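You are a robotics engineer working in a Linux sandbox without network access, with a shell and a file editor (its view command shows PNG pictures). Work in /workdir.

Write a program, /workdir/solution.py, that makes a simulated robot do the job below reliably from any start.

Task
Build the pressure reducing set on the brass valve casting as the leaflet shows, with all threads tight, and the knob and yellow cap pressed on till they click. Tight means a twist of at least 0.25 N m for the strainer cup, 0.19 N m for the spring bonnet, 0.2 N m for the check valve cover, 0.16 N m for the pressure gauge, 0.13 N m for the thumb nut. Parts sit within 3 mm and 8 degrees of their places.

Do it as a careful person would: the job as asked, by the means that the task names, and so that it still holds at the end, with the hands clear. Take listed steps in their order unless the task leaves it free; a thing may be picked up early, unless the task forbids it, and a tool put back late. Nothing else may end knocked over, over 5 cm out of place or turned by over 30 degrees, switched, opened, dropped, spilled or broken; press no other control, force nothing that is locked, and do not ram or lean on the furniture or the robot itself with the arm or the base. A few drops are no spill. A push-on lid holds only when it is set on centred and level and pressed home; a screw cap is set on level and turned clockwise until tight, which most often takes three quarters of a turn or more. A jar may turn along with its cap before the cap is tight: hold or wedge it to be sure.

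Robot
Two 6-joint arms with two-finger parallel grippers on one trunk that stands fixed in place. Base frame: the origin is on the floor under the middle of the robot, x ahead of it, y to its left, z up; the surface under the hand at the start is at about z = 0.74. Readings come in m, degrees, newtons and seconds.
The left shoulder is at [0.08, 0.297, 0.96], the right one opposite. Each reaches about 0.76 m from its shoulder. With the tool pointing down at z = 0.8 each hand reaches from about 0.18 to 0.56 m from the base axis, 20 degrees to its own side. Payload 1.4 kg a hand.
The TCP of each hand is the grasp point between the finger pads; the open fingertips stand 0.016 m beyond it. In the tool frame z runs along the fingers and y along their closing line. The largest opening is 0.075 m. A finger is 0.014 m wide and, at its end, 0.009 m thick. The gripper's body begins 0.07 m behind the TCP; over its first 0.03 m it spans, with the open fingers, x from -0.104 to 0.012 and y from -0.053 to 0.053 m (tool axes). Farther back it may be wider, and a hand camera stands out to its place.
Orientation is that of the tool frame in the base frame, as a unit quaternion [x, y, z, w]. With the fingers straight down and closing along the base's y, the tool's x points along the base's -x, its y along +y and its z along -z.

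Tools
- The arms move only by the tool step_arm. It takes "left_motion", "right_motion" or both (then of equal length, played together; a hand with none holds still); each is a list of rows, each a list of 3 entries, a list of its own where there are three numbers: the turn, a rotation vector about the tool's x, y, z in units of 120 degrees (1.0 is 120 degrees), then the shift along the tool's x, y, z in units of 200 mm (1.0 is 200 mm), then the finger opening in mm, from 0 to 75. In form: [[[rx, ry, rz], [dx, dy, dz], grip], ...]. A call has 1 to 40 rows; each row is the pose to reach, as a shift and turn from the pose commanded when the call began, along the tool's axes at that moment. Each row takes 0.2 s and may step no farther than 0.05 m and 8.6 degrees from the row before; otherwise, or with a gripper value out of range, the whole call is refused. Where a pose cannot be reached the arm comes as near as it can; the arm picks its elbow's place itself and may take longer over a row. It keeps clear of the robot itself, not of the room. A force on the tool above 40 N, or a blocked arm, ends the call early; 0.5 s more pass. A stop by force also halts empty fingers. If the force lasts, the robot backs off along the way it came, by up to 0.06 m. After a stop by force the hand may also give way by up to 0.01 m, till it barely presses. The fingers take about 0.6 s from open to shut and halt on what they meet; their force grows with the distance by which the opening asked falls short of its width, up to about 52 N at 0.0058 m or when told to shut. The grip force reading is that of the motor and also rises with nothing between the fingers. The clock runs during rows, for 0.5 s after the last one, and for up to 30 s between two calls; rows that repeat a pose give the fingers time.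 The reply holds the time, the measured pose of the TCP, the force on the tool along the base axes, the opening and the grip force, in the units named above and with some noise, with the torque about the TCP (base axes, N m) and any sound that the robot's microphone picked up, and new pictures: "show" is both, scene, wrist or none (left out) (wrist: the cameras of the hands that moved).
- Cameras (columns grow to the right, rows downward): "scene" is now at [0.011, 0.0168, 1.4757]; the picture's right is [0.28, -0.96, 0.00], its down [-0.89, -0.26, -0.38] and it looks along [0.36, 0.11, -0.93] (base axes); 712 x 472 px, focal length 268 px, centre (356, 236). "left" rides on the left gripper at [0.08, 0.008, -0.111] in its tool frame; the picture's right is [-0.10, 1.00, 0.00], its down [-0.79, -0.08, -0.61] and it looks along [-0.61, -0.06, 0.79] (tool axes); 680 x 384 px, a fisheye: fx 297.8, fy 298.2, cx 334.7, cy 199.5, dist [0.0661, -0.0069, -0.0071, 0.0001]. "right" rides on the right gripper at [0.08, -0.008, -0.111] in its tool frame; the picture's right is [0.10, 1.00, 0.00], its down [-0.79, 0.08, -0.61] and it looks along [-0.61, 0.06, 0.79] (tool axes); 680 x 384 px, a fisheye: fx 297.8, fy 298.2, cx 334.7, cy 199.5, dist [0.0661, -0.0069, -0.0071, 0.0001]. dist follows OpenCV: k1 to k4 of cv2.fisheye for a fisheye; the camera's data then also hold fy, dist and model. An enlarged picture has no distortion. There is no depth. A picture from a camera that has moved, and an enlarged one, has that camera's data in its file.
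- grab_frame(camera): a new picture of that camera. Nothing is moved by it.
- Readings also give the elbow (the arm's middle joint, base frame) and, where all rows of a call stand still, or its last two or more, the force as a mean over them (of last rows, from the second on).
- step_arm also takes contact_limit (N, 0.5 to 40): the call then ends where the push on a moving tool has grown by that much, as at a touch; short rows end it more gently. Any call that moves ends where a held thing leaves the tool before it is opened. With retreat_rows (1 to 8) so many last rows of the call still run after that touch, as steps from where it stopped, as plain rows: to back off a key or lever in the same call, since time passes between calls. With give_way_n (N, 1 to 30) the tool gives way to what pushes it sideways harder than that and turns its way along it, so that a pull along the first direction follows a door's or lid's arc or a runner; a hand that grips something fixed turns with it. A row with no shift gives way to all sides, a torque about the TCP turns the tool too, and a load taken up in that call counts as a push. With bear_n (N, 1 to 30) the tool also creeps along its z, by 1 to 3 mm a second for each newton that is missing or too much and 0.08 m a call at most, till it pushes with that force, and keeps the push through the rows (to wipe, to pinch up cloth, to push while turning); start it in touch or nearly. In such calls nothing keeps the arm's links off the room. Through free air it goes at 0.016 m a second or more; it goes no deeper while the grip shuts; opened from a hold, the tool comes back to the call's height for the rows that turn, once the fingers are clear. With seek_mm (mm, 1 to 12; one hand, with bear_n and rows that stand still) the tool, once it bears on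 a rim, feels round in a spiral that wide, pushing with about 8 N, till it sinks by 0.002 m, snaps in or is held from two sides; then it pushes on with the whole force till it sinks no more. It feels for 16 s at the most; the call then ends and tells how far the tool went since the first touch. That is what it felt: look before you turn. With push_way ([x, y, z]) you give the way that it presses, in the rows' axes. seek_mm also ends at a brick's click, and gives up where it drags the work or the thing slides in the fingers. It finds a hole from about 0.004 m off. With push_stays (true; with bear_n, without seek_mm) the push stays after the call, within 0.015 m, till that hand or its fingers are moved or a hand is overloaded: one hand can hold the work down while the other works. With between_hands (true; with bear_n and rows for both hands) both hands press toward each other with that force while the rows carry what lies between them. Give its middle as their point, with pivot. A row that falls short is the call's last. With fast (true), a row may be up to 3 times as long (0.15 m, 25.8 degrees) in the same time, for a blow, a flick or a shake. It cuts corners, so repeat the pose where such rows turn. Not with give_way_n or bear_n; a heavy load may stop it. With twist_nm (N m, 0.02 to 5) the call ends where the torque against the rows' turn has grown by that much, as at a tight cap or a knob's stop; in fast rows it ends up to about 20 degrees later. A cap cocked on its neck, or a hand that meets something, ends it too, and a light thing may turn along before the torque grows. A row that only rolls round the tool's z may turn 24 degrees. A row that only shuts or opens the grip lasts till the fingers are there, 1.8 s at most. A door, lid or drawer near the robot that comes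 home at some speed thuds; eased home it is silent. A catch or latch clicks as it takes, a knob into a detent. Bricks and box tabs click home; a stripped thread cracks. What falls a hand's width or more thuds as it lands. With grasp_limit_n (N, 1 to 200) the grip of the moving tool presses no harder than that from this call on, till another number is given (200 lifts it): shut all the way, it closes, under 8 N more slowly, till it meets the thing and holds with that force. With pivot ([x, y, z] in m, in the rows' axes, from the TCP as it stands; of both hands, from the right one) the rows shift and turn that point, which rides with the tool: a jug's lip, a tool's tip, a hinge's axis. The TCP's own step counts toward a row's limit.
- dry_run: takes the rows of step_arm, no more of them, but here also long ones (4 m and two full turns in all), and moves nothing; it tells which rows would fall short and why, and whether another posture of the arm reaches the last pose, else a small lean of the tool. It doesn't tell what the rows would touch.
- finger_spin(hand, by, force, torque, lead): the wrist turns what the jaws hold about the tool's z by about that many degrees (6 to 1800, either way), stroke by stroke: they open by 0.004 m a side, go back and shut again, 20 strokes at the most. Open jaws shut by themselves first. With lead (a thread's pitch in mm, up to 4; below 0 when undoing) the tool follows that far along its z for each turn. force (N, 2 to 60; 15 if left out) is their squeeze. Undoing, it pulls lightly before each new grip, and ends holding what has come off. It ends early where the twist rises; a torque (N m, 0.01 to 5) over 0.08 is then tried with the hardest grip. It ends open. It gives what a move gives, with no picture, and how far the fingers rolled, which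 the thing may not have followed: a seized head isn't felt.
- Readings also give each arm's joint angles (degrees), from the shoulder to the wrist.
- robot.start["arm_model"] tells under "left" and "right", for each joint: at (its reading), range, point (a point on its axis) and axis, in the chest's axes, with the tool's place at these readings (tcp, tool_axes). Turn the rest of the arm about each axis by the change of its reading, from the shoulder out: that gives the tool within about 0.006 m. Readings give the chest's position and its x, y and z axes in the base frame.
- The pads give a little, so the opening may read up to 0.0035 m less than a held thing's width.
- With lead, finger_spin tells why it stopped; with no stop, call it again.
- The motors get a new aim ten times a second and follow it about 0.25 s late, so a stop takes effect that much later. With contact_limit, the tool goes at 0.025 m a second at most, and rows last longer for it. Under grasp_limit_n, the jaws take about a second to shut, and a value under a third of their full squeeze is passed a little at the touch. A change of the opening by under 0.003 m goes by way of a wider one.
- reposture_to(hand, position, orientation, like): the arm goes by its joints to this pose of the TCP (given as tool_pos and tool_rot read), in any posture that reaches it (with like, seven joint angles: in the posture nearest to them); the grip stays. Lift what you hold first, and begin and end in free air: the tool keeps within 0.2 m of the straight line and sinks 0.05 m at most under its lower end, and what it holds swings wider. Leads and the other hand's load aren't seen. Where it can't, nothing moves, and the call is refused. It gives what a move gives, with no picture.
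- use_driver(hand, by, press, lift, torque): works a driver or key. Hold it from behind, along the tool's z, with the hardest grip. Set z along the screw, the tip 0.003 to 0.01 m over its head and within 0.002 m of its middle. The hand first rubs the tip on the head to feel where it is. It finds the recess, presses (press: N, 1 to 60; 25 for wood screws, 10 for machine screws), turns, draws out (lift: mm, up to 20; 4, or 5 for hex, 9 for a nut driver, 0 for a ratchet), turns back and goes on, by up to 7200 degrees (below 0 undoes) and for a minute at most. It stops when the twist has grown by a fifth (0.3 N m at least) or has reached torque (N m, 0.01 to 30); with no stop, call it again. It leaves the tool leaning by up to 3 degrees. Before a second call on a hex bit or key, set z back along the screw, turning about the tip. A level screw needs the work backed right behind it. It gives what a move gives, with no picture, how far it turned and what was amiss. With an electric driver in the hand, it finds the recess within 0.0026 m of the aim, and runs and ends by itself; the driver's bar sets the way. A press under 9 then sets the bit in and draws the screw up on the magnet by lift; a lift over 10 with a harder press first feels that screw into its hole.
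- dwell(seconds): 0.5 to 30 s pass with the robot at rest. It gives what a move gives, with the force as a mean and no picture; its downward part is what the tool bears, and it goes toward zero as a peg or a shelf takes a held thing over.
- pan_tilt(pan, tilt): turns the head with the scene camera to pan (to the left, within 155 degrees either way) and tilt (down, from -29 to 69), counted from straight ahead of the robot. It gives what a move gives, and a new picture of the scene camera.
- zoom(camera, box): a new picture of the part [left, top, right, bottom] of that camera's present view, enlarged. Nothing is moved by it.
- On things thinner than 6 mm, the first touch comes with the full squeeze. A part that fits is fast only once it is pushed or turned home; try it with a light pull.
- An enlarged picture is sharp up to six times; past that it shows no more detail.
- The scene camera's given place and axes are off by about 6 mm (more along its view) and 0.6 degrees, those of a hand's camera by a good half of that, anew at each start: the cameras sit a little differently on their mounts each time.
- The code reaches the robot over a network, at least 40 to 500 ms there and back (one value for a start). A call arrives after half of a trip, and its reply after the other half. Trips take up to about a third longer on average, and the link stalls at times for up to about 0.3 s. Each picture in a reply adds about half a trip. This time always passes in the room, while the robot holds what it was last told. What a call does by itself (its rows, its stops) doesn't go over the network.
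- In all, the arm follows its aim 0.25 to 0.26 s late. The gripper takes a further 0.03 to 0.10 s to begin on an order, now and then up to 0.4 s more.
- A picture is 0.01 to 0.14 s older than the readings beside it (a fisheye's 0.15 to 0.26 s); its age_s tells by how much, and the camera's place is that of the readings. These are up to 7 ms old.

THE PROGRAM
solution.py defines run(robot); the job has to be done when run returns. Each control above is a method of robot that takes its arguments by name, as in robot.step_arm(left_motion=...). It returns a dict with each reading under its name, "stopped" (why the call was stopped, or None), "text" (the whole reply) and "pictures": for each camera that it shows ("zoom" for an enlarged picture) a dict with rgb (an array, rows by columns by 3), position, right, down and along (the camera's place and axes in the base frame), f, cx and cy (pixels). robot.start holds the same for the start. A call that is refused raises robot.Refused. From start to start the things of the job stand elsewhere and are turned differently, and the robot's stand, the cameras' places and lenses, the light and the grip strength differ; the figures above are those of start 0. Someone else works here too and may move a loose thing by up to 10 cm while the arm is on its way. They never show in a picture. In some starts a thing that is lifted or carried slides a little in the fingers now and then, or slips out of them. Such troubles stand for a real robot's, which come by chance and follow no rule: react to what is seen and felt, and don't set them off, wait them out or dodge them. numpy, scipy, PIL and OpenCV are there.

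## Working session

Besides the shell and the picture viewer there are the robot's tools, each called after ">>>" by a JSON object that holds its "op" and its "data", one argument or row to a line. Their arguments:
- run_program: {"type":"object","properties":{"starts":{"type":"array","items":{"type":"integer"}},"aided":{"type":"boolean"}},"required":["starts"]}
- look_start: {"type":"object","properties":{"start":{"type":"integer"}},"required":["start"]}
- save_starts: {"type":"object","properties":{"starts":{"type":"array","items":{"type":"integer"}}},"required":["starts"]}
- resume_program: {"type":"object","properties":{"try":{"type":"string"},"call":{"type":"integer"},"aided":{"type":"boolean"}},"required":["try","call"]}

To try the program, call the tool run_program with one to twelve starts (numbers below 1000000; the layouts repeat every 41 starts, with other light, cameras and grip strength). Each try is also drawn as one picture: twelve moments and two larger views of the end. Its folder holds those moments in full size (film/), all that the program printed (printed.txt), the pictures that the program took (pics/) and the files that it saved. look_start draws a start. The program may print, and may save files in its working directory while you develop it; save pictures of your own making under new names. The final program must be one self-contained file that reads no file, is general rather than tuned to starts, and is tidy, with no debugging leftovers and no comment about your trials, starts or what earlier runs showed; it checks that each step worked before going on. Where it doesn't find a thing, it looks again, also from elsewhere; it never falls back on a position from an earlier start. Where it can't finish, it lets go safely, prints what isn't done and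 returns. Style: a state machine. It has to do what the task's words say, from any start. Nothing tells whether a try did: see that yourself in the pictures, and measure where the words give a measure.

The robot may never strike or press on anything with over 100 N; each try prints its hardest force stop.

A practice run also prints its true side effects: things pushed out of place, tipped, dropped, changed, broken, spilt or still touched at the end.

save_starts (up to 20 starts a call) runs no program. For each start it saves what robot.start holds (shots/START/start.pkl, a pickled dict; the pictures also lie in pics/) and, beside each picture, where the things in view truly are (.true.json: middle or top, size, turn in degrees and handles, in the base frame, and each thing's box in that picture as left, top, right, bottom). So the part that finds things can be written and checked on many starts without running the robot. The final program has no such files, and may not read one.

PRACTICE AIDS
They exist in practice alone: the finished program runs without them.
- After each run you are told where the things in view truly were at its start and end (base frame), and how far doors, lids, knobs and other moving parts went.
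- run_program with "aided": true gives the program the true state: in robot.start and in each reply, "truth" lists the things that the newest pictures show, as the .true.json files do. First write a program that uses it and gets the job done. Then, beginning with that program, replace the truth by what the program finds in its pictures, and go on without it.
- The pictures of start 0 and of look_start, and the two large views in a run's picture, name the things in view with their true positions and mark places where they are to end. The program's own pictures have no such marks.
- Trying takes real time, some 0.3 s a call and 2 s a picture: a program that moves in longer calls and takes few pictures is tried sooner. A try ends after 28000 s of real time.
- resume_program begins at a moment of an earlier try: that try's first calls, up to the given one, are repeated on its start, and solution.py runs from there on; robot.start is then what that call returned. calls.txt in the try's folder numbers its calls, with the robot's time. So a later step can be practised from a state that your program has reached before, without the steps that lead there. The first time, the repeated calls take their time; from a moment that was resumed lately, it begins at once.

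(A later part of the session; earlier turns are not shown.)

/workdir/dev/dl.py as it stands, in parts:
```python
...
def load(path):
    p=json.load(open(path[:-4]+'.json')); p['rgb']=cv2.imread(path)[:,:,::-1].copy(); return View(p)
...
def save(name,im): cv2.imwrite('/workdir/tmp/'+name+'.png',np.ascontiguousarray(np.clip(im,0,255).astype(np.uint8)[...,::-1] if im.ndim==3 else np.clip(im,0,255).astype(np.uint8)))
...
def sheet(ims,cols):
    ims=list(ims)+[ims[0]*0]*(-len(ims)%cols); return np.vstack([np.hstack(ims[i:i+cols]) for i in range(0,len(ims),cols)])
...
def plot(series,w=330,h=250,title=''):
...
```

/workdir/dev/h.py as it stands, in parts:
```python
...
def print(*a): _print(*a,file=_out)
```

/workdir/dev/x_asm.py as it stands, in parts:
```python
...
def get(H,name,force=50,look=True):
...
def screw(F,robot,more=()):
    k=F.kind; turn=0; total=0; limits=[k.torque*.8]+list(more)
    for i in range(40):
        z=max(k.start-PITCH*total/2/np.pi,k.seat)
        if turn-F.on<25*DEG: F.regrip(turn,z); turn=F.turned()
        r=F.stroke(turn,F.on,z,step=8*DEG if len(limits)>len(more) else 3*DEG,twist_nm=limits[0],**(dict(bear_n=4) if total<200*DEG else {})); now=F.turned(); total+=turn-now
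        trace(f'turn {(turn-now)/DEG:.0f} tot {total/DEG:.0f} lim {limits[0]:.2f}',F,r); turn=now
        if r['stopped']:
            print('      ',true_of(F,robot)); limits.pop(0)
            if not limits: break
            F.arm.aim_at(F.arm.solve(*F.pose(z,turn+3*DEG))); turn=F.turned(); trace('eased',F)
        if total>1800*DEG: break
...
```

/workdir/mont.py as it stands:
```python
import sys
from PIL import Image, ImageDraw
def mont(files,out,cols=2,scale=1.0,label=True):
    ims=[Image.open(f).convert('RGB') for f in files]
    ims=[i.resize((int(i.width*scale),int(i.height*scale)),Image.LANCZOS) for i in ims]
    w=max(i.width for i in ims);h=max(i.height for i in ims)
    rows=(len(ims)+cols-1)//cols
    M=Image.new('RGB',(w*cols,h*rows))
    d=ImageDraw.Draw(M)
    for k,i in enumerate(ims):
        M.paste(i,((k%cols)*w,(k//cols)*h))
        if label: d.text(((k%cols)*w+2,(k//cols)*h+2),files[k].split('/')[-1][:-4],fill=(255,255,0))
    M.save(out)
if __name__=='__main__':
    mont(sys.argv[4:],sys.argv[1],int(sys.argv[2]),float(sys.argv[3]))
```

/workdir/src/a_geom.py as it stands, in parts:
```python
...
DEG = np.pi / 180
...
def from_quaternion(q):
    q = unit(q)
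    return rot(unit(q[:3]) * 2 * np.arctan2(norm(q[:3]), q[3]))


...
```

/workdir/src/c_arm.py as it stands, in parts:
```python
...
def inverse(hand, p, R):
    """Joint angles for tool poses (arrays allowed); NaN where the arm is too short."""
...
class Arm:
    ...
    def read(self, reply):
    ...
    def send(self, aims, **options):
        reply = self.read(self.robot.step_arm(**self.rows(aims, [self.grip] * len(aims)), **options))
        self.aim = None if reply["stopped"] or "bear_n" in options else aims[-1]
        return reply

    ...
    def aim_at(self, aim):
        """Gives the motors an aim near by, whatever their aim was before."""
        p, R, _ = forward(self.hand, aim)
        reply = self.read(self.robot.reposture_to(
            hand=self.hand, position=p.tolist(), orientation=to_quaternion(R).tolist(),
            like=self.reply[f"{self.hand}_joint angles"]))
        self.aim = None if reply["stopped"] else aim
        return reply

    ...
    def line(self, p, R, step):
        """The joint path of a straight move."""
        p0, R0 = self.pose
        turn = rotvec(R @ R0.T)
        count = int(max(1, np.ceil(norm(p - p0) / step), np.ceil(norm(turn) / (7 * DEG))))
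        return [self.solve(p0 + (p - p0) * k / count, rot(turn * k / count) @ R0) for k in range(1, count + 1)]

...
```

```bash
cd /workdir/runs; for d in 022_start1 022_start42; do echo == $d; cut -c1-210 $d/OUT.txt; done
```

```text
== 022_start1
off [7.75 3.34 0.  ]
pick left cup seal c 1.7 mat 1 sh 0.76 miss [ 0.53  0.07 -0.14] w 42.0 42.0 42.1
pick right cup seal c 0.9 mat 1 sh 0.80 miss [ 0.12 -0.32 -0.17] w 42.0 42.0 41.4
  held [ 1.16  0.61 17.26] axis [ 0.24 -0.01] sh 0.44
  yaw -70 span -45 75 top 56
  port [ 0.59 -0.14 -0.12] 0.64 held [ 0.41  0.28 17.25] [6.57 0.01]
  lined up [ 0.  -0.3 57.8] F [-0.2  0.1  1.4] Tz 0.0 w 41.4 roll 65  
  down [-0.5  0.7 42.6] F [-1.6  0.6  2.2] Tz -0.02 w 41.4 roll 66  
  left [ 0.5 -0.8 72.7] F [-0.9  0.5 -2.1] Tz -0.01 w 48.6 roll 66  
   TRUE [-0.32 -2.12] z [42. 46.] tilt 0 yaw 29.0 c [0.465, -0.198] 86.0 t=119 n=110
pick left strainer cup c 1.6 mat 1 sh 0.55 miss [ 0.46 -1.15 -0.72] w 38.0 38.0 38.0
pick right strainer cup c 0.9 mat 1 sh 0.57 miss [-2.16 -0.18 -1.85] w 38.0 38.0 37.3
  held [ 3.18 -0.21 52.89] axis [1.51 0.09] sh 0.64
  yaw 5 span -120 120 top 56
  port [ 0.82  0.11 -0.15] 0.52 held [ 2.97 -0.13 53.13] [1.53 0.01]
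  lined up [ 0.3  0.5 58.2] F [-5.  -0.1  0. ] Tz -0.01 w 37.3 roll -1  
  down [ 1.   0.1 56.8] F [-1.9  0.1 -0.9] Tz -0.01 w 37.3 roll -1 ): the force on the tool changed 
  again [ 1.3 -0.2 56.5] F [-3.6 -0.4 -0.4] Tz -0.01 w 37.3 roll -1 ): the force on the tool changed 
  seek [ 0.1  0.7 49.8] F [ 3.  -2.2  9.6] Tz 0.07 w 37.2 roll -1  [('t_mean force', [0.27, -0.01, 9.16]), (' first touch', [0.0001, 0.0, -0.0005])]
       TRUE [-0.32 -1.12] z [ 50. 111.] tilt 0 yaw -171.0 c [0.465, -0.198] 86.0
  turn 119 tot 119 lim 0.20 [ 1.   2.4 50.4] F [ 2.6 -0.6  8. ] Tz 0.08 w 36.9 roll 112  
  turn 239 tot 359 lim 0.20 [ 0.3  0.6 46.9] F [ 2.9 -1.2  8.3] Tz 0.06 w 37.0 roll 112  
  turn 239 tot 598 lim 0.20 [-0.3  0.4 47.9] F [ 2.  -0.1 -0.2] Tz 0.05 w 36.6 roll 112  
  turn 239 tot 837 lim 0.20 [-1.  -0.4 46.5] F [ 2.4 -0.6  0.4] Tz 0.08 w 37.1 roll 112  
  turn 238 tot 1074 lim 0.20 [-1.5 -0.9 44.7] F [-1.6 -0.2  1. ] Tz -0.02 w 37.0 roll 110 d): the torque grew by the amoun 
       TRUE [-0.33 -2.19] z [ 46. 107.] tilt 0 yaw -170.0 c [0.466, -0.198] 85.0
  eased [-1.  -1.5 45. ] F [-3.2 -0.2  0.2] Tz -0.29 w 37.0 roll 109  
  turn 2 tot 1077 lim 0.30 [ 0.5  0.9 46.5] F [3.  1.8 0.5] Tz -0.3 w 36.8 roll -111 ): the torque grew by the amount 
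       TRUE [-0.33 -1.19] z [ 46. 107.] tilt 0 yaw -172.0 c [0.467, -0.198] 85.0
  eased [-1.1 -1.  45.4] F [7.4 2.4 0.4] Tz -0.38 w 36.8 roll -112  
  turn 6 tot 1082 lim 0.40 [-0.3  3.5 46.2] F [1.3 0.3 0.3] Tz -0.08 w 36.8 roll -106 ): the torque grew by the amount 
       TRUE [-0.36 -1.51] z [ 46. 107.] tilt 0 yaw -177.0 c [0.469, -0.196] 82.0
  eased [-1.8  1.8 45.5] F [1.2 2.5 0.9] Tz -0.37 w 36.8 roll -108  
  turn 45 tot 1127 lim 0.50 [ 7.  18.4 45.8] F [2.5 1.7 0.8] Tz -0.13 w 36.8 roll -62 d): the torque grew by the amoun 
       TRUE [-0.84 -0.64] z [ 46. 107.] tilt 0 yaw 140.0 c [0.51, -0.201] 42.0
  eased [ 5.1 16.7 45.1] F [5.9 4.8 1.5] Tz -0.19 w 36.8 roll -65  
  turn 111 tot 1238 lim 0.70 [33.8 -4.1 47.9] F [ 0.5 -0.4  0. ] Tz -0.02 w 36.8 roll 34 d): the torque grew by the amoun 
       TRUE [-2.98 -0.19] z [ 47. 110.] tilt 3 yaw 32.0 c [0.519, -0.308] -62.0
  eased [24.2 -3.9 46.7] F [-4.7  0.5  0.1] Tz 0.08 w 36.8 roll 31  
  turn 44 tot 1282 lim 1.00 [ 25.9 -17.8  46.8] F [-3.9 -0.7 -0.6] Tz -0.03 w 0.1 roll 71 d): the held thing left the tool 
       TRUE [-0.98  1.81] z [ 46. 107.] tilt 0 yaw 30.0 c [0.506, -0.302] -62.0
  eased [ 23.4 -16.1  47.6] F [-0.2 -2.6 -1. ] Tz -0.04 w 0.1 roll 70  
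  turn 42 tot 1324 lim 1.50 [  6.8 -13.7  45.4] F [ 0.2 -4.2  0.3] Tz 0.01 w 0.1 roll 113  
  turn 240 tot 1564 lim 1.50 [-1.  -0.2 46. ] F [ 5.2 -0.7 -1.2] Tz 0.05 w 0.0 roll 113  
  turn 239 tot 1803 lim 1.50 [-0.3 -0.5 45.3] F [ 4.1 -1.1 -0.2] Tz 0.03 w 0.1 roll 112  
  left [14.9 -2.8 96. ] F [-0.8 -0.5 -2.1] Tz 0.0 w 44.7 roll 113  
   TRUE [-0.44  1.08] z [ 46. 107.] tilt 0 yaw 50.0 c [0.465, -0.292] -42.0 t=392 n=251
TROUBLE Traceback (most recent call last):
  File "solution.py", line 1993, in run
    if START==1: drag(H,robot)
                 ~~~~^^^^^^^^^
  File "solution.py", line 1977, in drag
    H.travel(A,p+UP*.04,R,grip=70); H.rig.hand_view('right'); H.shift(A,p,R,.01); A.stay(grip=0,grasp_limit_n=200); print('grip',A.width,A.force)
                                                              ~~~~~~~^^^^^^^^^^^
  File "solution.py", line 1581, in shift
    self.follow(arm, arm.line(p, R, step))
    ~~~~~~~~~~~^^^^^^^^^^^^^^^^^^^^^^^^^^^
  File "solution.py", line 1578, in follow
    raise Trouble(f"the {arm.hand} arm fell short")
<run_path>.Trouble: the right arm fell short
 t: 397.5
left_tool_pos: [0.2939, 0.3591, 0.9714]
left_tool_rot: [0.021, 1.0, 0.009, 0.003]
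left_contact_force: [-1.0, -0.7, 0.3]
left_torque: [-0.04, 0.01, -0.02]
left_grip_width: 0.0503
left_grasp_force: 0.1
left_joint angles: [-11.1, 2.1, 0.0, 104.4, 73.0, 91.0, -13.4]
left_elbow: [0.0879, 0.3037,
== 022_start42
off [-4.89  2.69  0.  ]
pick left reducer cartridge c 0.9 mat 1 sh 0.83 miss [-0.05  1.31  0.37] w 12.0 12.0 10.9
pick right reducer cartridge c 0.5 mat 1 sh 0.86 miss [-1.87  0.98 -2.57] w 12.0 12.0 10.3
  held [ 1.35 -0.14 43.96] axis [ 1.69 -0.2 ] sh 0.84
  yaw 10 span -120 125 top 54
  port [ 0.53  0.04 -0.27] 0.54 held [ 2.14  0.14 44.03] [ 1.71 -0.43]
  lined up [-0.7 -0.  57.1] F [ 3.2 -0.1 -0.7] Tz -0.05 w 10.3 roll 2  
  down [ 0.5 -0.4 40.9] F [0.6 0.6 0.9] Tz 0.01 w 10.3 roll 2  
  left [-0.4 -0.8 64.6] F [-0.6 -0.3 -1.6] Tz 0.01 w 19.2 roll 2  
   TRUE [-0.19 -1.99] z [37. 70.] tilt 0 yaw -35.0 c [0.465, -0.198] 86.0 t=130 n=109
pick left diaphragm c 1.1 mat 1 sh 0.71 miss [ 0.31 -0.35 -0.08] w 20.0 20.0 18.7
pick right diaphragm c 1.1 mat 1 sh 0.70 miss [-0.34 -0.18 -1.97] w 20.0 20.0 18.2
  held [ 0.13 -0.42 25.52] axis [ 2.09 -0.12] sh 0.65
  yaw 10 span -120 125 top 70
  port [ 0.23 -0.06 -0.07] 0.57 held [ 0.91 -0.36 24.72] [2.68 0.01]
  lined up [-0.4 -0.  70.8] F [1.9 1.1 0.4] Tz -0.06 w 18.2 roll 2  
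  down [-0.2  0.5 59.7] F [1.1 0.1 1.2] Tz -0.05 w 18.2 roll 2  
  left [-1.1  0.7 83.4] F [-0.2 -0.3 -1.8] Tz -0.04 w 27.1 roll 2  
   TRUE [-0.19 -1.99] z [53. 67.] tilt 0 yaw 70.0 c [0.465, -0.198] 86.0 t=194 n=164
pick left slip ring c 1.4 mat 1 sh 0.67 miss [-2.35 -0.63 -1.47] w 35.0 35.0 34.5
pick right slip ring c 0.9 mat 1 sh 0.58 miss [-0.4  -0.18  0.15] w 35.0 35.0 34.5
  held [ 0.55 -0.3  20.84] axis [ 2.92 -0.27] sh 0.62
  yaw 10 span -120 125 top 70
  port [-1.04 -0.12 -0.22] 0.57 held [ 1.48 -0.08 19.59] [ 1.07 -0.17]
  lined up [ 0.2 -0.  71.4] F [3.  0.5 0.3] Tz 0.03 w 34.5 roll 2  
  down [ 0.9  0.  61.4] F [2.7 0.1 3.1] Tz 0.02 w 34.5 roll 2  
  left [ 0.9 -0.2 87.7] F [ 4.7  0.6 -1.4] Tz 0.0 w 42.1 roll 2  
   TRUE [-0.19 -1.99] z [57. 68.] tilt 0 yaw -170.0 c [0.465, -0.198] 86.0 t=270 n=229
pick left coil spring c 0.4 mat 1 sh 0.81 miss [ 1.21 -0.56  0.17] w 26.0 26.0 26.5
pick right coil spring c 0.9 mat 1 sh 0.72 miss [-0.18  0.04 -0.31] w 26.0 26.0 25.7
  held [-2.46 -0.2  40.39] axis [0.33 0.47] sh 0.66
  yaw 10 span -115 125 top 70
  port [1.49 0.27 0.13] 0.56 held [-1.96  0.4  38.64] [0.92 0.33]
  lined up [ 0.7  0.4 73.6] F [-5.1 -1.6 -0.7] Tz 0.0 w 25.6 roll 1  
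  down [ 0.3  0.4 58.2] F [ 1.  -0.7  2.7] Tz 0.02 w 25.6 roll 1  
  left [-1.7  0.2 95. ] F [-5.9 -1.1 -2.8] Tz -0.03 w 32.9 roll 2  
   TRUE [-1.19 -1.99] z [57. 97.] tilt 0 yaw 169.0 c [0.465, -0.198] 86.0 t=350 n=297
pick right spring plate c 1.1 mat 1 sh 0.92 miss [ 0.72 -0.43 -1.84] w 12.0 12.0 9.2
  held [ 0.88 -0.33 29.34] axis [-0.05  0.13] sh 0.84
  yaw 10 span -120 125 top 98
  port [-0.29 -0.01 -0.03] 0.52 held [ 0.82 -0.67 29.63] [-0.29  0.14]
  lined up [ -0.2   0.5 100.5] F [ 5.1  1.8 -0.9] Tz -0.03 w 9.1 roll 2  
  down [ 1.6  0.8 97.7] F [4.5 0.8 5.2] Tz 0.01 w 9.1 roll 2  
  again [ 1.3  1.1 97.2] F [-1.1 -0.8  4.8] Tz 0.0 w 9.2 roll 2  
  seek [-1.  -1.5 91.7] F [0.7 0.  0.6] Tz 0.0 w 9.3 roll 2 ): it sank and bears again, or i [('t_mean force', [0.97, 0.33, 7.93]), (' first touch', [-0.0023, -0.002, -0.0057])]
  left [ -0.5  -1.5 117. ] F [-1.  -1.  -1.4] Tz 0.02 w 18.6 roll 2  
   TRUE [-0.19 -0.99] z [ 91. 110.] tilt 0 yaw -43.0 c [0.465, -0.198] 86.0 t=392 n=332
pick left spring bonnet c 1.0 mat 1 sh 0.58 miss [-0.04 -0.6   2.03] w 36.0 36.0 36.0
pick right spring bonnet c 0.7 mat 1 sh 0.52 miss [-0.14 -0.43 -0.75] w 36.0 36.0 35.8
  held [ 1.32  0.22 54.84] axis [ 0.89 -0.56] sh 0.57
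  yaw 45 span -155 90 top 111
  port [-0.07  0.13  0.06] 0.59 held [ 1.01 -0.36 54.86] [ 0.97 -0.43]
  lined up [  0.2  -0.4 108.4] F [-2.6  0.1 -1.8] Tz 0.02 w 35.8 roll -30  
  down [-1.1 -1.  60.6] F [1.8 0.4 4.9] Tz 0.04 w 35.8 roll -29  
       TRUE [ 0.81 -0.99] z [ 58. 131.] tilt 0 yaw 91.0 c [0.465, -0.198] 86.0
  turn 94 tot 94 lim 0.15 [-1.1 -0.6 59.8] F [-4.2  0.7 -1.5] Tz -0.09 w 35.7 roll 56 d): the torque grew by the amoun 
       TRUE [-0.19 -0.99] z [ 57. 131.] tilt 0 yaw -3.0 c [0.465, -0.198] 86.0
  eased [ 0.2 -0.3 60.3] F [-8.3  0.  -1.8] Tz -0.08 w 35.7 roll 54  
  turn 62 tot 156 lim 0.30 [ 1.3  1.8 59. ] F [ 0.9 -0.5  5.6] Tz 0.12 w 35.8 roll 116  
  turn 119 tot 276 lim 0.30 [ 3.5 -0.2 56.3] F [-0.9 -0.9  6.5] Tz 0.12 w 35.9 roll -3  
  turn 126 tot 402 lim 0.30 [-0.6 -1.6 56.6] F [5.5 0.  1.3] Tz 0.05 w 35.9 roll 117  
  turn 244 tot 647 lim 0.30 [ 0.6 -0.3 56.6] F [ 7.3  0.6 -1. ] Tz 0.08 w 35.5 roll 116  
  turn 245 tot 891 lim 0.30 [ 0.2  0.  54. ] F [6.6 0.8 0.2] Tz 0.09 w 35.4 roll 116  
  turn 191 tot 1083 lim 0.30 [ 1.3 -2.5 52.6] F [-4.3  0.2 -1.3] Tz -0.23 w 35.5 roll 63 d): the torque grew by the amoun 
       TRUE [ 0.65 -0.98] z [ 53. 126.] tilt 0 yaw 89.0 c [0.465, -0.197] 83.0
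  eased [ 1.3 -1.3 53.6] F [-5.7 -0.3  0. ] Tz -0.33 w 35.5 roll 61  
  turn 4 tot 1086 lim 0.40 [ 1.1 -2.3 52.9] F [-2.5 -0.4 -0.2] Tz -0.14 w 35.6 roll 65 ): the torque grew by the amount 
       TRUE [ 0.55 -1.97] z [ 53. 126.] tilt 0 yaw 86.0 c [0.465, -0.197] 81.0
  eased [ 1.2 -1.5 53.6] F [-5.  -1.2  0.6] Tz -0.38 w 35.6 roll 64  
  turn 42 tot 1128 lim 0.50 [-1.8 -4.9 52.7] F [-3.5  0.7  0.2] Tz -0.21 w 35.6 roll 106 d): the torque grew by the amoun 
       TRUE [-1.25 -0.98] z [ 53. 126.] tilt 0 yaw 46.0 c [0.463, -0.199] 41.0
  left [  0.1  -5.4 113.1] F [-0.5 -0.4 -2. ] Tz 0.0 w 42.5 roll 106  
   TRUE [-1.25 -0.98] z [ 53. 126.] tilt 0 yaw 46.0 c [0.463, -0.199] 41.0 t=637 n=449
pick left setting knob c 1.2 mat 1 sh 0.59 miss [ 0.12  0.31 -0.38] w 33.0 33.0 32.8
pick right setting knob c 0.9 mat 1 sh 0.64 miss [-0.81  0.08 -0.74] w 33.0 33.0 32.8
  held [ 1.15 -0.34 18.47] axis [0.54 0.02] sh 0.88
  yaw 10 span -120 125 top 127
  port [-0.5  -0.37  0.  ] 0.04 held [ 1.78 -0.28 18.45] [0.24 0.  ]
  lined up [ -0.3  -0.5 128.3] F [5.  1.2 0.2] Tz -0.01 w 32.8 roll 2  
  down [ -1.6  -0.9 119.8] F [3.6 1.5 1.5] Tz 0.0 w 32.8 roll 2  
  bear 8 [ -1.9  -0.5 116.8] F [6.6 1.5 6.5] Tz -0.01 w 32.8 roll 1  [('t_mean force', [5.08, 0.35, 5.66]), ('heard', 'snap')]
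       TRUE [-1.25 -0.98] z [115. 133.] tilt 0 yaw -64.0 c [0.463, -0.199] 41.0
  bear 14 [ -1.9  -0.2 116.3] F [ 6.5  0.8 11.5] Tz -0.04 w 32.8 roll 1  [('t_mean force', [6.38, 0.51, 11.45])]
       TRUE [-1.25 -0.98] z [115. 133.] tilt 0 yaw -64.0 c [0.463, -0.199] 41.0
  bear 20 [ -2.   -0.  115.3] F [ 4.7  0.3 16.4] Tz -0.03 w 32.8 roll 1  [('t_mean force', [5.71, -0.03, 16.46])]
       TRUE [-1.25 -0.98] z [115. 133.] tilt 0 yaw -64.0 c [0.463, -0.199] 41.0
  bear 28 [ -1.4  -0.1 114.3] F [ 2.8  0.  22.8] Tz -0.02 w 32.8 roll 2  [('t_mean force', [3.59, -0.18, 21.74])]
       TRUE [-1.25 -0.98] z [115. 133.] tilt 0 yaw -64.0 c [0.463, -0.199] 41.0
  left [ -1.   -0.4 151.6] F [-1.4 -0.4 -1.8] Tz -0.03 w 39.7 roll 2  
   TRUE [-1.25 -0.98] z [115. 133.] tilt 0 yaw -64.0 c [0.463, -0.199] 41.0 t=733 n=530
```

```bash
cd /workdir/runs; for d in 022_start83 022_start124; do echo == $d; cut -c1-210 $d/OUT.txt | head -48; done
```

```text
== 022_start83
off [-2.34  3.65  0.  ]
pick right fibre washer c 3.0 mat 1 sh 0.47 miss [ 0.14 -0.12  0.54] w 32.0 32.0 31.3
  held [ 1.39 -0.16 13.83] axis [3.28 0.32] sh 0.63
  yaw 75 span -30 55 top 62
  port [ 1.55 -0.39  0.01] 0.35 held [ 2.59  0.59 13.44] [1.05 0.37]
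  lined up [-0.1  0.1 63.4] F [-1.9 -0.7 -0.1] Tz 0.0 w 31.3 roll -50  
  down [-0.6  0.2 60.7] F [1.5 0.8 7. ] Tz -0.02 w 31.3 roll -51  
  again [-0.1 -0.6 60.3] F [2.3 1.8 7.4] Tz 0.05 w 31.3 roll -50  
  seek [ 1.4 -3.9 52.2] F [1.2 0.4 1.3] Tz -0.01 w 31.2 roll -50 ): it sank and bears again, or i [('t_mean force', [-1.43, 0.58, 9.31]), (' first touch', [0.002, -0.0029, -0.0097])]
  left [ 2.7 -2.6 82.3] F [-0.5 -0.5 -1.8] Tz -0.04 w 39.1 roll -50  
   TRUE [ 1.32 -1.88] z [49. 53.] tilt 0 yaw 49.0 c [0.465, -0.198] 86.0 t=111 n=99
pick left check valve c 0.6 mat 1 sh 0.80 miss [0.32 0.26 0.35] w 20.0 20.0 18.7
MOVED check valve [0.282, 0.072, 0.758] [0.74, 0.776] 0
pick right check valve c 1.0 mat 1 sh 0.85 miss [-0.17 -0.   -1.41] w 14.0 14.0 12.3
  held [-0.83 -0.09 40.57] axis [1.68 0.25] sh 0.82
  yaw 20 span -120 120 top 62
  port [ 0.53  0.07 -0.  ] 0.35 held [-0.49 -0.26 40.54] [1.63 0.2 ]
  lined up [ 0.4 -0.1 62.8] F [5.2 1.6 0.4] Tz -0.03 w 12.3 roll -0  
  down [-2.8 -1.4 60. ] F [-6.4 -1.1 -0.8] Tz 0.01 w 12.3 roll -1 ): the force on the tool changed 
  again [-2.3 -1.8 59.7] F [-2.6 -1.  -1. ] Tz -0.04 w 12.3 roll -1 ): the force on the tool changed 
  seek [-2.   1.4 58.1] F [-5.7 -4.8  7.3] Tz 0.04 w 12.3 roll 0  [('t_mean force', [0.13, -0.14, 9.3]), (' first touch', [-0.0011, 0.0004, 0.0003])]
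  port [ 0.2   0.04 -0.  ] 0.34 held [-0.55 -0.26 40.16] [1.57 0.01]
  lined up [ 2.1  1.  65.2] F [ 6.8  3.8 -0.7] Tz 0.03 w 12.3 roll -0  
  down [ 1.9  0.5 45.1] F [-5.3 -2.2  1.8] Tz -0.05 w 12.3 roll -0  
  left [ 1.1  0.3 75.2] F [-1.3  0.5 -1.6] Tz 0.04 w 21.5 roll -0  
   TRUE [ 1.32 -1.88] z [37. 73.] tilt 0 yaw -90.0 c [0.465, -0.198] 86.0 t=211 n=188
pick right check valve cover c 1.1 mat 1 sh 0.52 miss [-0.2  -0.13 -0.96] w 32.0 32.0 31.2
  held [ 1.16  0.01 18.91] axis [ 2.12 -0.33] sh 0.66
  yaw 115 span -90 25 top 81
  port [ 0.87  0.03 -0.01] 0.39 held [ 1.87 -0.11 18.15] [ 2.26 -0.35]
  lined up [-0.2 -0.4 63.5] F [ 3.1  1.9 -0.3] Tz -0.05 w 31.1 roll -88  
  down [ 0.1 -0.  60. ] F [-2.3  0.5  3.8] Tz -0.01 w 31.1 roll -88  
  again [ 0.2 -0.2 59.7] F [-3.  -1.7  4.4] Tz -0.02 w 31.1 roll -88  
  seek [ 1.1 -1.9 56.1] F [ 0.4  5.9 10.3] Tz -0.12 w 31.1 roll -90  [('t_mean force', [-2.7, 0.44, 9.41]), (' first touch', [0.0002, -0.0004, -0.0033])]
       TRUE [ 0.32 -0.88] z [57. 84.] tilt 0 yaw 145.0 c [0.465, -0.198] 86.0
  turn 89 tot 89 lim 0.16 [-0.8  0.3 55.7] F [-8.2 -1.9  4.4] Tz 0.04 w 31.1 roll -5  
  turn 115 tot 204 lim 0.16 [ 1.7  1.9 55.7] F [-5.6 -0.4  5.8] Tz 0.05 w 31.0 roll -5  
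  turn 115 tot 319 lim 0.16 [-2.1  0.2 55.7] F [-11.9  -3.1   0.4] Tz 0.07 w 31.6 roll -5  
  turn 115 tot 434 lim 0.16 [-1.   0.9 56.5] F [-6.6 -2.5 -0.1] Tz 0.06 w 32.2 roll -5  
  turn 115 tot 549 lim 0.16 [-0.7  1.2 55.2] F [-6.1 -2.   0.3] Tz 0.1 w 32.3 roll -5  
  turn 115 tot 663 lim 0.16 [-0.7  1.3 54.7] F [-8.2 -2.6  0.3] Tz 0.06 w 31.8 roll -5  
  turn 115 tot 779 lim 0.16 [-1.1  0.6 53.7] F [-8.2 -2.8 -0.5] Tz 0.08 w 31.4 roll -5  
  turn 115 tot 893 lim 0.16 [-1.5  0.6 54.2] F [-4.9 -1.9 -0.1] Tz 0.09 w 31.5 roll -5  
  turn 115 tot 1008 lim 0.16 [-1.5  0.8 54.4] F [ 0.5 -0.3  1.2] Tz 0.09 w 31.6 roll -5  
  turn 68 tot 1075 lim 0.16 [-1.2  0.3 55.3] F [4.9 2.4 2. ] Tz -0.19 w 32.0 roll -47 d): the torque grew by the amoun 
       TRUE [ 0.32 -1.88] z [53. 80.] tilt 0 yaw 143.0 c [0.464, -0.197] 86.0
  eased [-1.9  0.2 54.7] F [2.6 1.3 1.6] Tz -0.13 w 32.0 roll -49  
  turn 6 tot 1081 lim 0.30 [-0.3 -0.  55.5] F [2.  0.8 0.5] Tz -0.04 w 32.0 roll -44 ): the torque grew by the amount 
== 022_start124
off [-2.1  -3.71  0.  ]
pick left test point cap c 1.6 mat 1 sh 0.80 miss [0.6  0.04 0.63] w 16.0 16.0 15.3
pick right test point cap c 0.9 mat 1 sh 0.87 miss [ 2.26 -0.34  2.57] w 16.0 16.0 14.6
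  held [-2.13  0.14 20.19] axis [ 0.63 -0.04] sh 0.83
  yaw 85 span -25 25 top 55
  port [ 1.31 -0.53 -0.07] 0.62 held [-2.1  -0.04 20.8 ] [ 0.65 -0.08]
  lined up [ 0.3  0.3 58.4] F [-0.7  0.7  1.7] Tz -0.03 w 14.6 roll -58  
  down [-0.   0.4 45.8] F [-3.  -1.1  1.7] Tz -0.05 w 14.6 roll -58  
  bear 8 [ 0.6  0.9 42.6] F [4.6 3.6 7.2] Tz 0.01 w 14.6 roll -58  [('t_mean force', [1.41, 1.07, 6.19])]
       TRUE [ 1.32 -0.82] z [45. 62.] tilt 0 yaw 85.0 c [0.465, -0.198] 86.0
  bear 14 [ 0.4  1.2 40.6] F [ 1.3  1.7 11.5] Tz 0.03 w 14.6 roll -58  [('t_mean force', [1.89, 1.68, 10.9]), ('heard', 'snap')]
       TRUE [ 1.32 -0.82] z [44. 61.] tilt 0 yaw 85.0 c [0.465, -0.198] 86.0
  bear 20 [ 0.7  1.1 39.8] F [ 0.2  1.  17.2] Tz 0.09 w 14.6 roll -58  [('t_mean force', [0.99, 1.99, 16.48])]
       TRUE [ 1.32 -0.82] z [44. 61.] tilt 1 yaw 85.0 c [0.465, -0.198] 86.0
  bear 28 [ 0.7  1.4 38.4] F [-1.5  1.5 24. ] Tz 0.03 w 14.6 roll -57  [('t_mean force', [-2.32, 0.31, 21.85])]
       TRUE [ 1.32 -0.82] z [44. 61.] tilt 1 yaw 86.0 c [0.465, -0.198] 86.0
  left [ 2.3  4.7 31.4] F [ 1.4 -0.5 -0.8] Tz -0.01 w 22.6 roll -57 ): the held thing left the tool; 
   TRUE [ 1.32 -0.82] z [44. 61.] tilt 0 yaw 85.0 c [0.465, -0.198] 86.0 t=117 n=119
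pick right pressure gauge c 0.9 mat 1 sh 0.53 miss [0.15 0.   0.3 ] w 40.0 40.0 1.5
  held [ 0.83  0.06 44.02] axis [-1.54  0.08] sh 0.13
  yaw 105 span -200 40 top 52
TROUBLE Traceback (most recent call last):
  File "solution.py", line 1992, in run
    for n,look,m in jobs: fit(H,robot,n,look,m)
                          ~~~^^^^^^^^^^^^^^^^^^
  File "solution.py", line 1961, in fit
    F.bring()
    ~~~~~~~^^
  File "solution.py", line 1787, in bring
    self.hands.travel(self.arm, *self.pose(self.site.top + 16 * MM))
    ~~~~~~~~~~~~~~~~~^^^^^^^^^^^^^^^^^^^^^^^^^^^^^^^^^^^^^^^^^^^^^^^
  File "solution.py", line 1567, in travel
    self.follow(arm, path, fast=True, grip=grip)
    ~~~~~~~~~~~^^^^^^^^^^^^^^^^^^^^^^^^^^^^^^^^^
  File "solution.py", line 1576, in follow
    raise Trouble(f"the {arm.hand} arm was stopped: {reply['stopped']}")
<run_path>.Trouble: the right arm was stopped: stopped in row 1 (right hand): the held thing left the tool; the commanded pose is now the measured one
 t: 132.8
left_tool_pos: [0.3022, 0.3708, 0.9738]
left_tool_rot: [0.023, 1.0, 0.014, 0.01]
left_contact_force: [-0.6, 0.0, -1.2]
left_torque: [0.0, -0.01, 0.04]
left_grip_width: 0.0283
left_grasp_force: 0.0
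left_joint angles: [-12.8, 3.5, 0.0, 102.2, 72.8, 91.2, -15.4]
left_elbow: [0.0979, 0.3089, 1.
```

```bash
cd /workdir && cat > dev/calls.py <<'EOF'
exec(open('/workdir/dev/dl.py').read())
def calls(folder):
    out=[]
    with open(f'/workdir/runs/{folder}/CALLS.pkl','rb') as f:
        while True:
            try: out.append(pickle.load(f))
            except EOFError: return out
def q_of(r,h): return inverse(h,np.array(r[h+'_tool_pos']),from_quaternion(r[h+'_tool_rot']))
def steps(folder,h):
    """(n, kind, q0, aim0, aim1, q1, reply, kw) for moves with known aims"""
    C=calls(folder); q=None; out=[]
    for i,(n,k,kw,r,aims) in enumerate(C):
        if h+'_tool_pos' not in r: continue
        q1=q_of(r,h); mine=kw.get('hand')==h or h+'_motion' in kw
        if mine and q is not None and aims and i+1<len(C) and C[i+1][4][h] is not None: out.append((n,k,q,aims[h],C[i+1][4][h],q1,r,kw))
        q=q1
    return out
EOF
cat > dev/t17.py <<'EOF'
exec(open('/workdir/dev/calls.py').read())
ims=[]
for f in ('022_start1','022_start42','022_start83','022_start124'):
    S=[s for s in steps(f,'right') if s[3] is not None and s[1]=='reposture_to' or (s[1]=='step_arm' and not s[7].get('fast') and 'twist_nm' not in s[7] and len(s[7]['right_motion'])>1)]
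    for j in range(6):
        d=np.array([s[5][j]-s[2][j] for s in S])/DEG; lag=np.array([s[4][j]-s[5][j] for s in S])/DEG
        im=np.full((240,300,3),255,np.uint8); cv2.line(im,(150,0),(150,240),(200,200,200)); 
        for y in (-1,-.5,0,.5,1): cv2.line(im,(0,int(120-y*80)),(300,int(120-y*80)),(220,220,220))
        for a,b,s in zip(d,lag,S): cv2.circle(im,(int(150+np.arcsinh(a*2)*50),int(120-b*80)),2,(200,0,0) if s[1]=='step_arm' else (0,0,200),-1)
        cv2.putText(im,f'{f[4:]} j{j}',(2,12),0,.4,(0,0,0)); ims.append(im)
save('a',sheet(ims,6))
EOF
python3 dev/t17.py; cd runs/022_start124; python3 ../../mont.py ../../tmp/m.png 4 0.55 0[3-9]*.png 1*.png; ls *.png
```

```text
00_pick_test_point_cap.png
01_pick_test_point_cap.png
02_held_test_point_cap.png
03_port_test_point_cap.png
04_done_test_point_cap.png
05_pick_pressure_gauge.png
06_held_pressure_gauge.png
film.pngTraceback (most recent call last):
  File "/workdir/runs/022_start124/../../mont.py", line 15, in <module>
    mont(sys.argv[4:],sys.argv[1],int(sys.argv[2]),float(sys.argv[3]))
    ~~~~^^^^^^^^^^^^^^^^^^^^^^^^^^^^^^^^^^^^^^^^^^^^^^^^^^^^^^^^^^^^^^
  File "/workdir/runs/022_start124/../../mont.py", line 4, in mont
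    ims=[Image.open(f).convert('RGB') for f in files]
         ~~~~~~~~~~^^^
    fp = builtins.open(filename, "rb")
FileNotFoundError: [Errno 2] No such file or directory: '1*.png'
```

View /workdir/tmp/a.png

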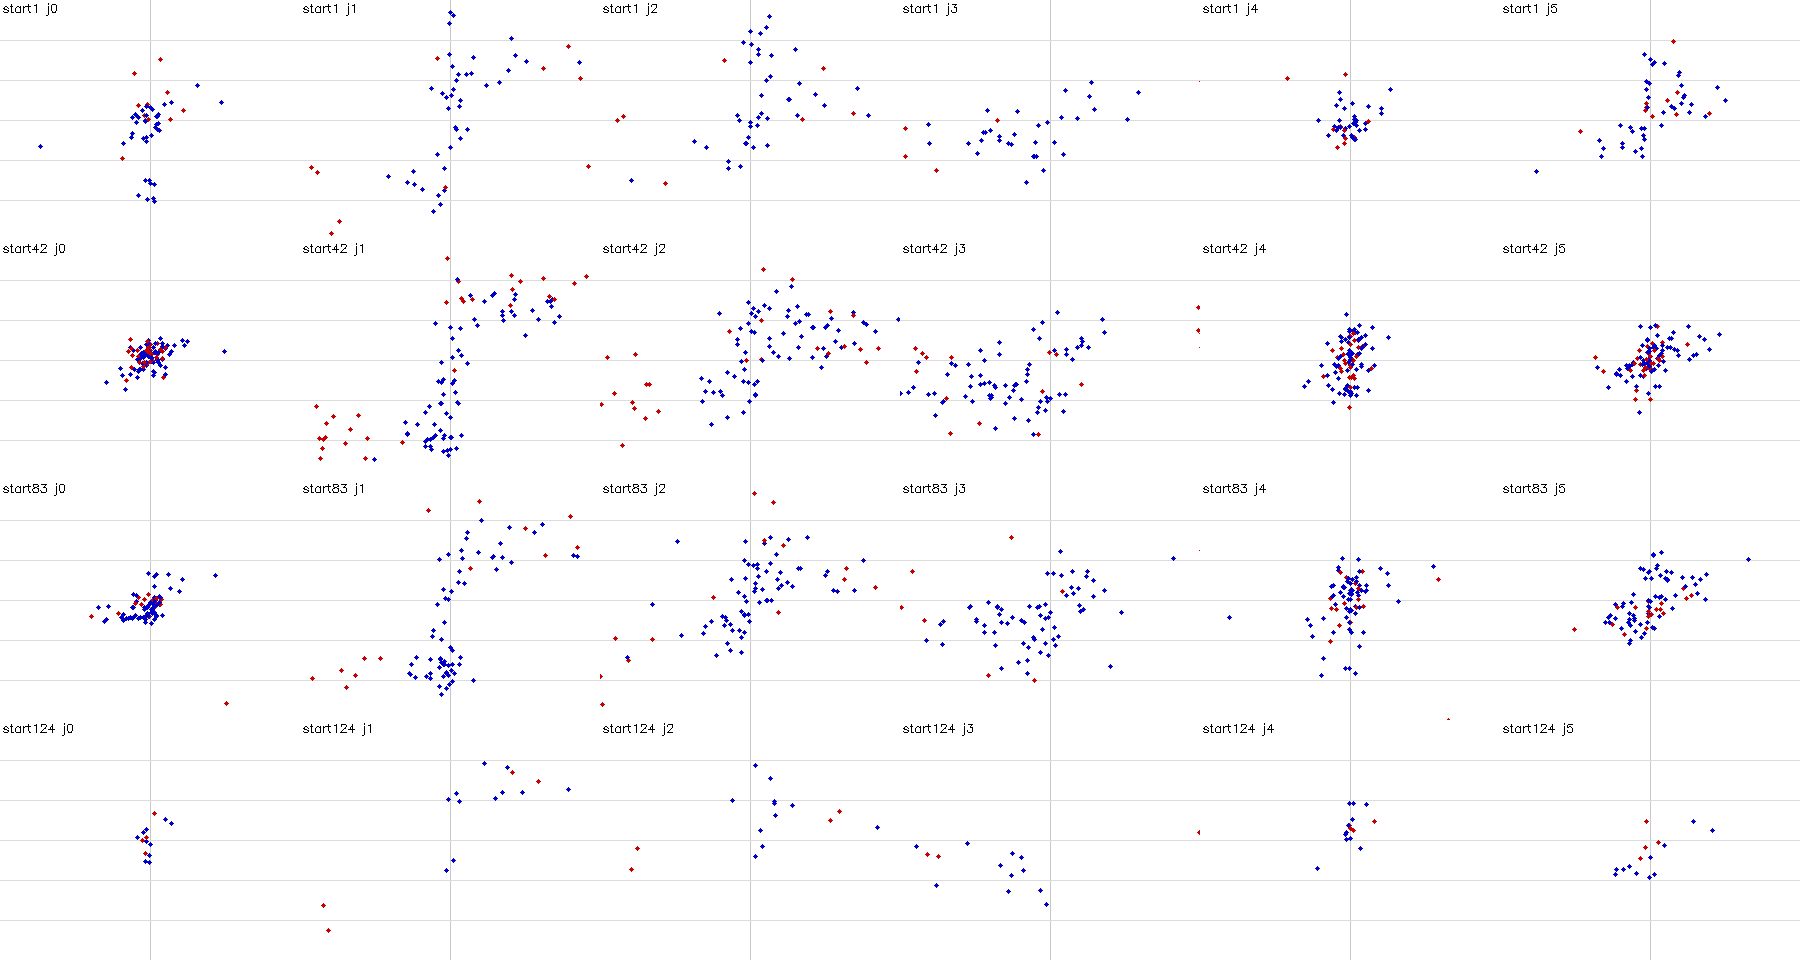

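View /workdir/tmp/m.png

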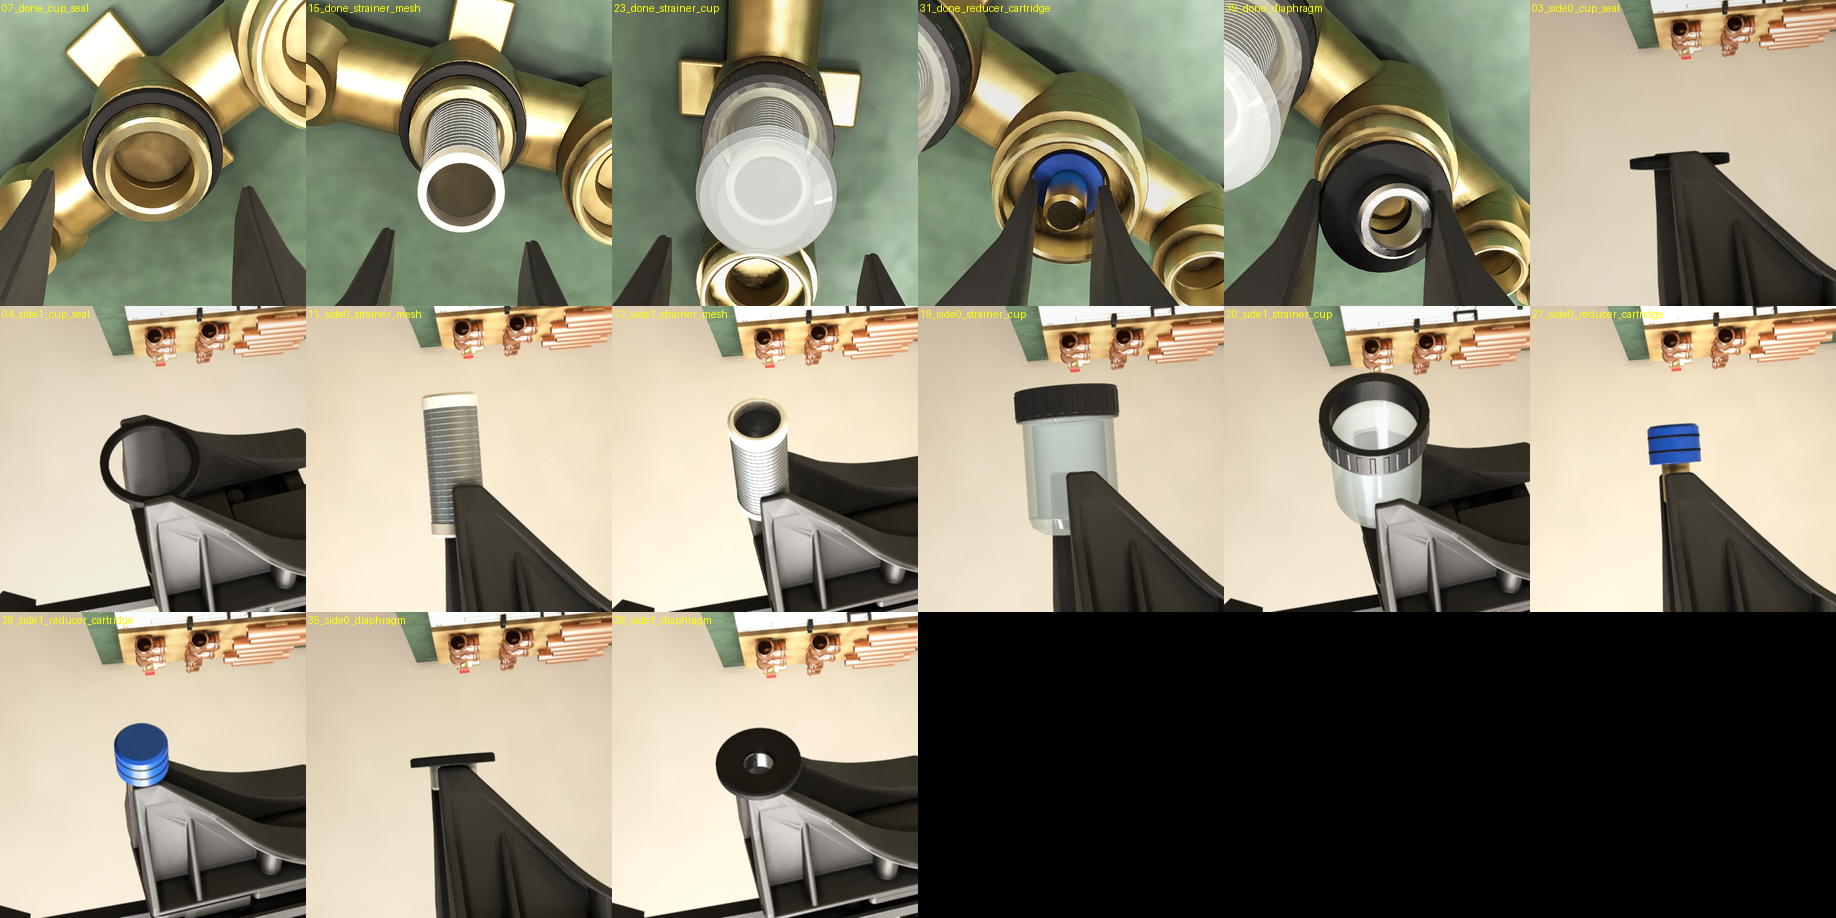

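```bash
cd /workdir && cat > dev/t17.py <<'EOF'
exec(open('/workdir/dev/calls.py').read())
S=steps('022_start83','right')
for n,k,q0,a0,a1,q1,r,kw in S:
    if 150<n<188 or 86<n<97:
        print(n,k[:4],'q',(q1[1:4]/DEG).round(0),'daim',((a1-(a0 if a0 is not None else q0))/DEG)[:4],'dq',((q1-q0)/DEG)[:4],'lag',((a1-q1)/DEG)[:4],'F',r['right_contact_force'],f"t {r['t']:.1f}")
ims=[]
for f in ('022_start42','022_start83'):
    S=[s for s in steps(f,'right') if s[1]=='reposture_to' and s[3] is not None]
    for j in (1,2,3):
        s_=[s for s in S if (s[5][j]-s[2][j])*(1 if j<3 else -1)>0.25*DEG and abs(s[6]['right_contact_force'][2])<2.5]
        x=np.array([s[5][j] for s in s_])/DEG; y=np.array([s[4][j]-s[5][j] for s in s_])/DEG; o=np.argsort(x)
        ims.append(plot([(x[o],y[o])],600,250,f'{f} j{j}'))
save('a',sheet(ims,3))
EOF
python3 dev/t17.py; cd runs/022_start124; python3 ../../mont.py ../../tmp/m.png 3 0.55 04*.png 05*.png 06*.png
```

```text
87 repo q [51. 68. 62.] daim [-0.16 -0.25  0.49 -0.91] dq [-0.2  -0.09  0.21 -0.56] lag [-0.22 -1.18  0.78 -0.86] F [0.6, 0.3, -0.4] t 90.7
88 repo q [51. 68. 61.] daim [ 0.07 -0.15  0.2  -0.21] dq [-0.06 -0.37  0.59 -0.67] lag [-0.09 -0.96  0.39 -0.4 ] F [4.8, 2.9, -0.4] t 91.5
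89 repo q [51. 69. 61.] daim [ 0.15  1.08  0.07 -0.34] dq [ 0.05  0.01  0.07 -0.09] lag [ 0.    0.1   0.39 -0.65] F [-1.3, 0.6, 0.9] t 92.3
90 repo q [51. 69. 60.] daim [ 0.07  0.63 -0.01 -0.19] dq [ 0.04  0.11  0.08 -0.56] lag [ 0.03  0.62  0.29 -0.28] F [-1.3, -0.3, 1.4] t 93.1
91 repo q [51. 69. 61.] daim [ 0.02  0.32 -0.23  1.05] dq [0.05 0.17 0.09 0.41] lag [-0.01  0.77 -0.03  0.36] F [-1.9, -0.7, -0.1] t 93.9
92 step q [51. 69. 60.] daim [-0.05  1.13  1.4  -2.95] dq [-0.01  0.32  0.04 -0.45] lag [-0.05  1.58  1.33 -2.15] F [1.5, 0.8, 7.0] t 95.6
93 step q [51. 69. 60.] daim [-0.04  0.15  0.13 -0.01] dq [-0.02 -0.11  0.24 -0.29] lag [-0.07  1.84  1.22 -1.86] F [2.3, 1.8, 7.4] t 97.1
96 repo q [53. 69. 59.] daim [0. 0. 0. 0.] dq [-0.01  0.1  -0.21  0.25] lag [ 0.01 -0.1   0.21 -0.25] F [0.2, -0.8, 0.3] t 108.3
151 step q [  8. 115.  45.] daim [-24.46 -11.25  34.88 -34.55] dq [-24.57 -11.54  35.19 -34.3 ] lag [-0.23 -0.52  0.66 -0.24] F [4.6, -0.6, 0.5] t 159.1
155 step q [54. 55. 73.] daim [ 14.61  46.94 -62.68  28.45] dq [ 14.34  45.33 -60.66  27.45] lag [ 0.04  1.13 -1.42  0.8 ] F [-7.3, -3.3, -1.2] t 164.2
162 repo q [54. 55. 72.] daim [-0.1   0.44  1.49 -1.66] dq [-0.17  0.75 -0.04 -0.62] lag [ 0.07  0.91 -0.02 -0.09] F [-7.6, -3.4, 0.2] t 169.2
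163 repo q [54. 56. 71.] daim [ 0.07  0.11  1.54 -1.2 ] dq [ 0.09  0.18  1.41 -1.19] lag [ 0.05  0.84  0.11 -0.1 ] F [1.2, -0.3, 0.8] t 170.0
164 repo q [55. 56. 71.] daim [-0.03  0.05  0.31 -0.5 ] dq [ 0.07  0.3  -0.01 -0.05] lag [-0.05  0.59  0.44 -0.54] F [-2.8, -1.7, 0.2] t 170.8
165 repo q [55. 56. 70.] daim [-0.1  -0.93  0.25 -0.28] dq [-0.13 -0.05 -0.05 -0.28] lag [-0.02 -0.29  0.73 -0.55] F [5.2, 1.6, 0.4] t 171.6
167 repo q [55. 57. 70.] daim [0. 0. 0. 0.] dq [ 0.02  0.06 -0.13 -0.04] lag [-0.02 -0.06  0.13  0.04] F [4.3, 2.4, 0.3] t 174.0
170 repo q [51. 63. 65.] daim [0. 0. 0. 0.] dq [-0.16 -0.3   0.12  0.09] lag [ 0.16  0.3  -0.12 -0.09] F [2.6, 0.2, 1.4] t 193.8
171 step q [54. 54. 73.] daim [-1.09  3.51 -9.59  8.74] dq [-0.73  2.76 -8.41  7.75] lag [-0.21  1.05 -1.29  0.9 ] F [-6.3, -2.4, -1.6] t 195.0
178 repo q [54. 55. 72.] daim [-0.03  0.36  1.77 -2.09] dq [-0.01  0.34  0.41 -1.18] lag [-0.21  0.99  0.22 -0.08] F [0.3, -0.3, 1.0] t 200.3
179 repo q [55. 55. 71.] daim [-0.02  0.17  1.27 -1.15] dq [-0.03  0.63  0.7  -0.66] lag [-0.19  0.53  0.78 -0.57] F [0.1, 1.2, 1.1] t 201.1
180 repo q [55. 56. 70.] daim [ 0.05 -1.11  0.6  -0.69] dq [ 0.06 -0.08  1.07 -0.86] lag [-0.21 -0.49  0.31 -0.41] F [2.8, 1.2, 0.7] t 201.9
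181 repo q [55. 56. 70.] daim [-0.01 -0.45 -0.58 -0.04] dq [-0.03 -0.04 -0.    0.04] lag [-0.19 -0.91 -0.27 -0.49] F [-1.6, -0.8, -1.5] t 202.7
182 repo q [55. 56. 70.] daim [ 0.01 -0.28 -0.42 -0.07] dq [-0.06 -0.11 -0.42 -0.3 ] lag [-0.12 -1.08 -0.27 -0.26] F [-2.0, 0.2, -0.7] t 203.4
183 repo q [54. 56. 70.] daim [ 0.1  -0.15  0.26  0.69] dq [ 0.   -0.42 -0.05  0.12] lag [-0.03 -0.8   0.05  0.31] F [6.8, 3.8, -0.7] t 204.2
184 step q [55. 59. 66.] daim [ 0.15  2.78  3.16 -3.83] dq [ 0.12  1.08  3.05 -3.88] lag [0.01 0.89 0.15 0.36] F [-5.3, -2.2, 1.8] t 206.6
185 step q [55. 59. 66.] daim [0. 0. 0. 0.] dq [ 0.06 -0.22  0.3  -0.42] lag [-0.05  1.11 -0.15  0.78] F [2.5, 1.2, 0.1] t 208.2
186 step q [54. 54. 72.] daim [-0.04 -3.17 -5.92  6.35] dq [-0.12 -1.33 -4.76  6.43] lag [ 0.03 -0.73 -1.31  0.71] F [-1.3, 0.5, -1.6] t 210.0
```

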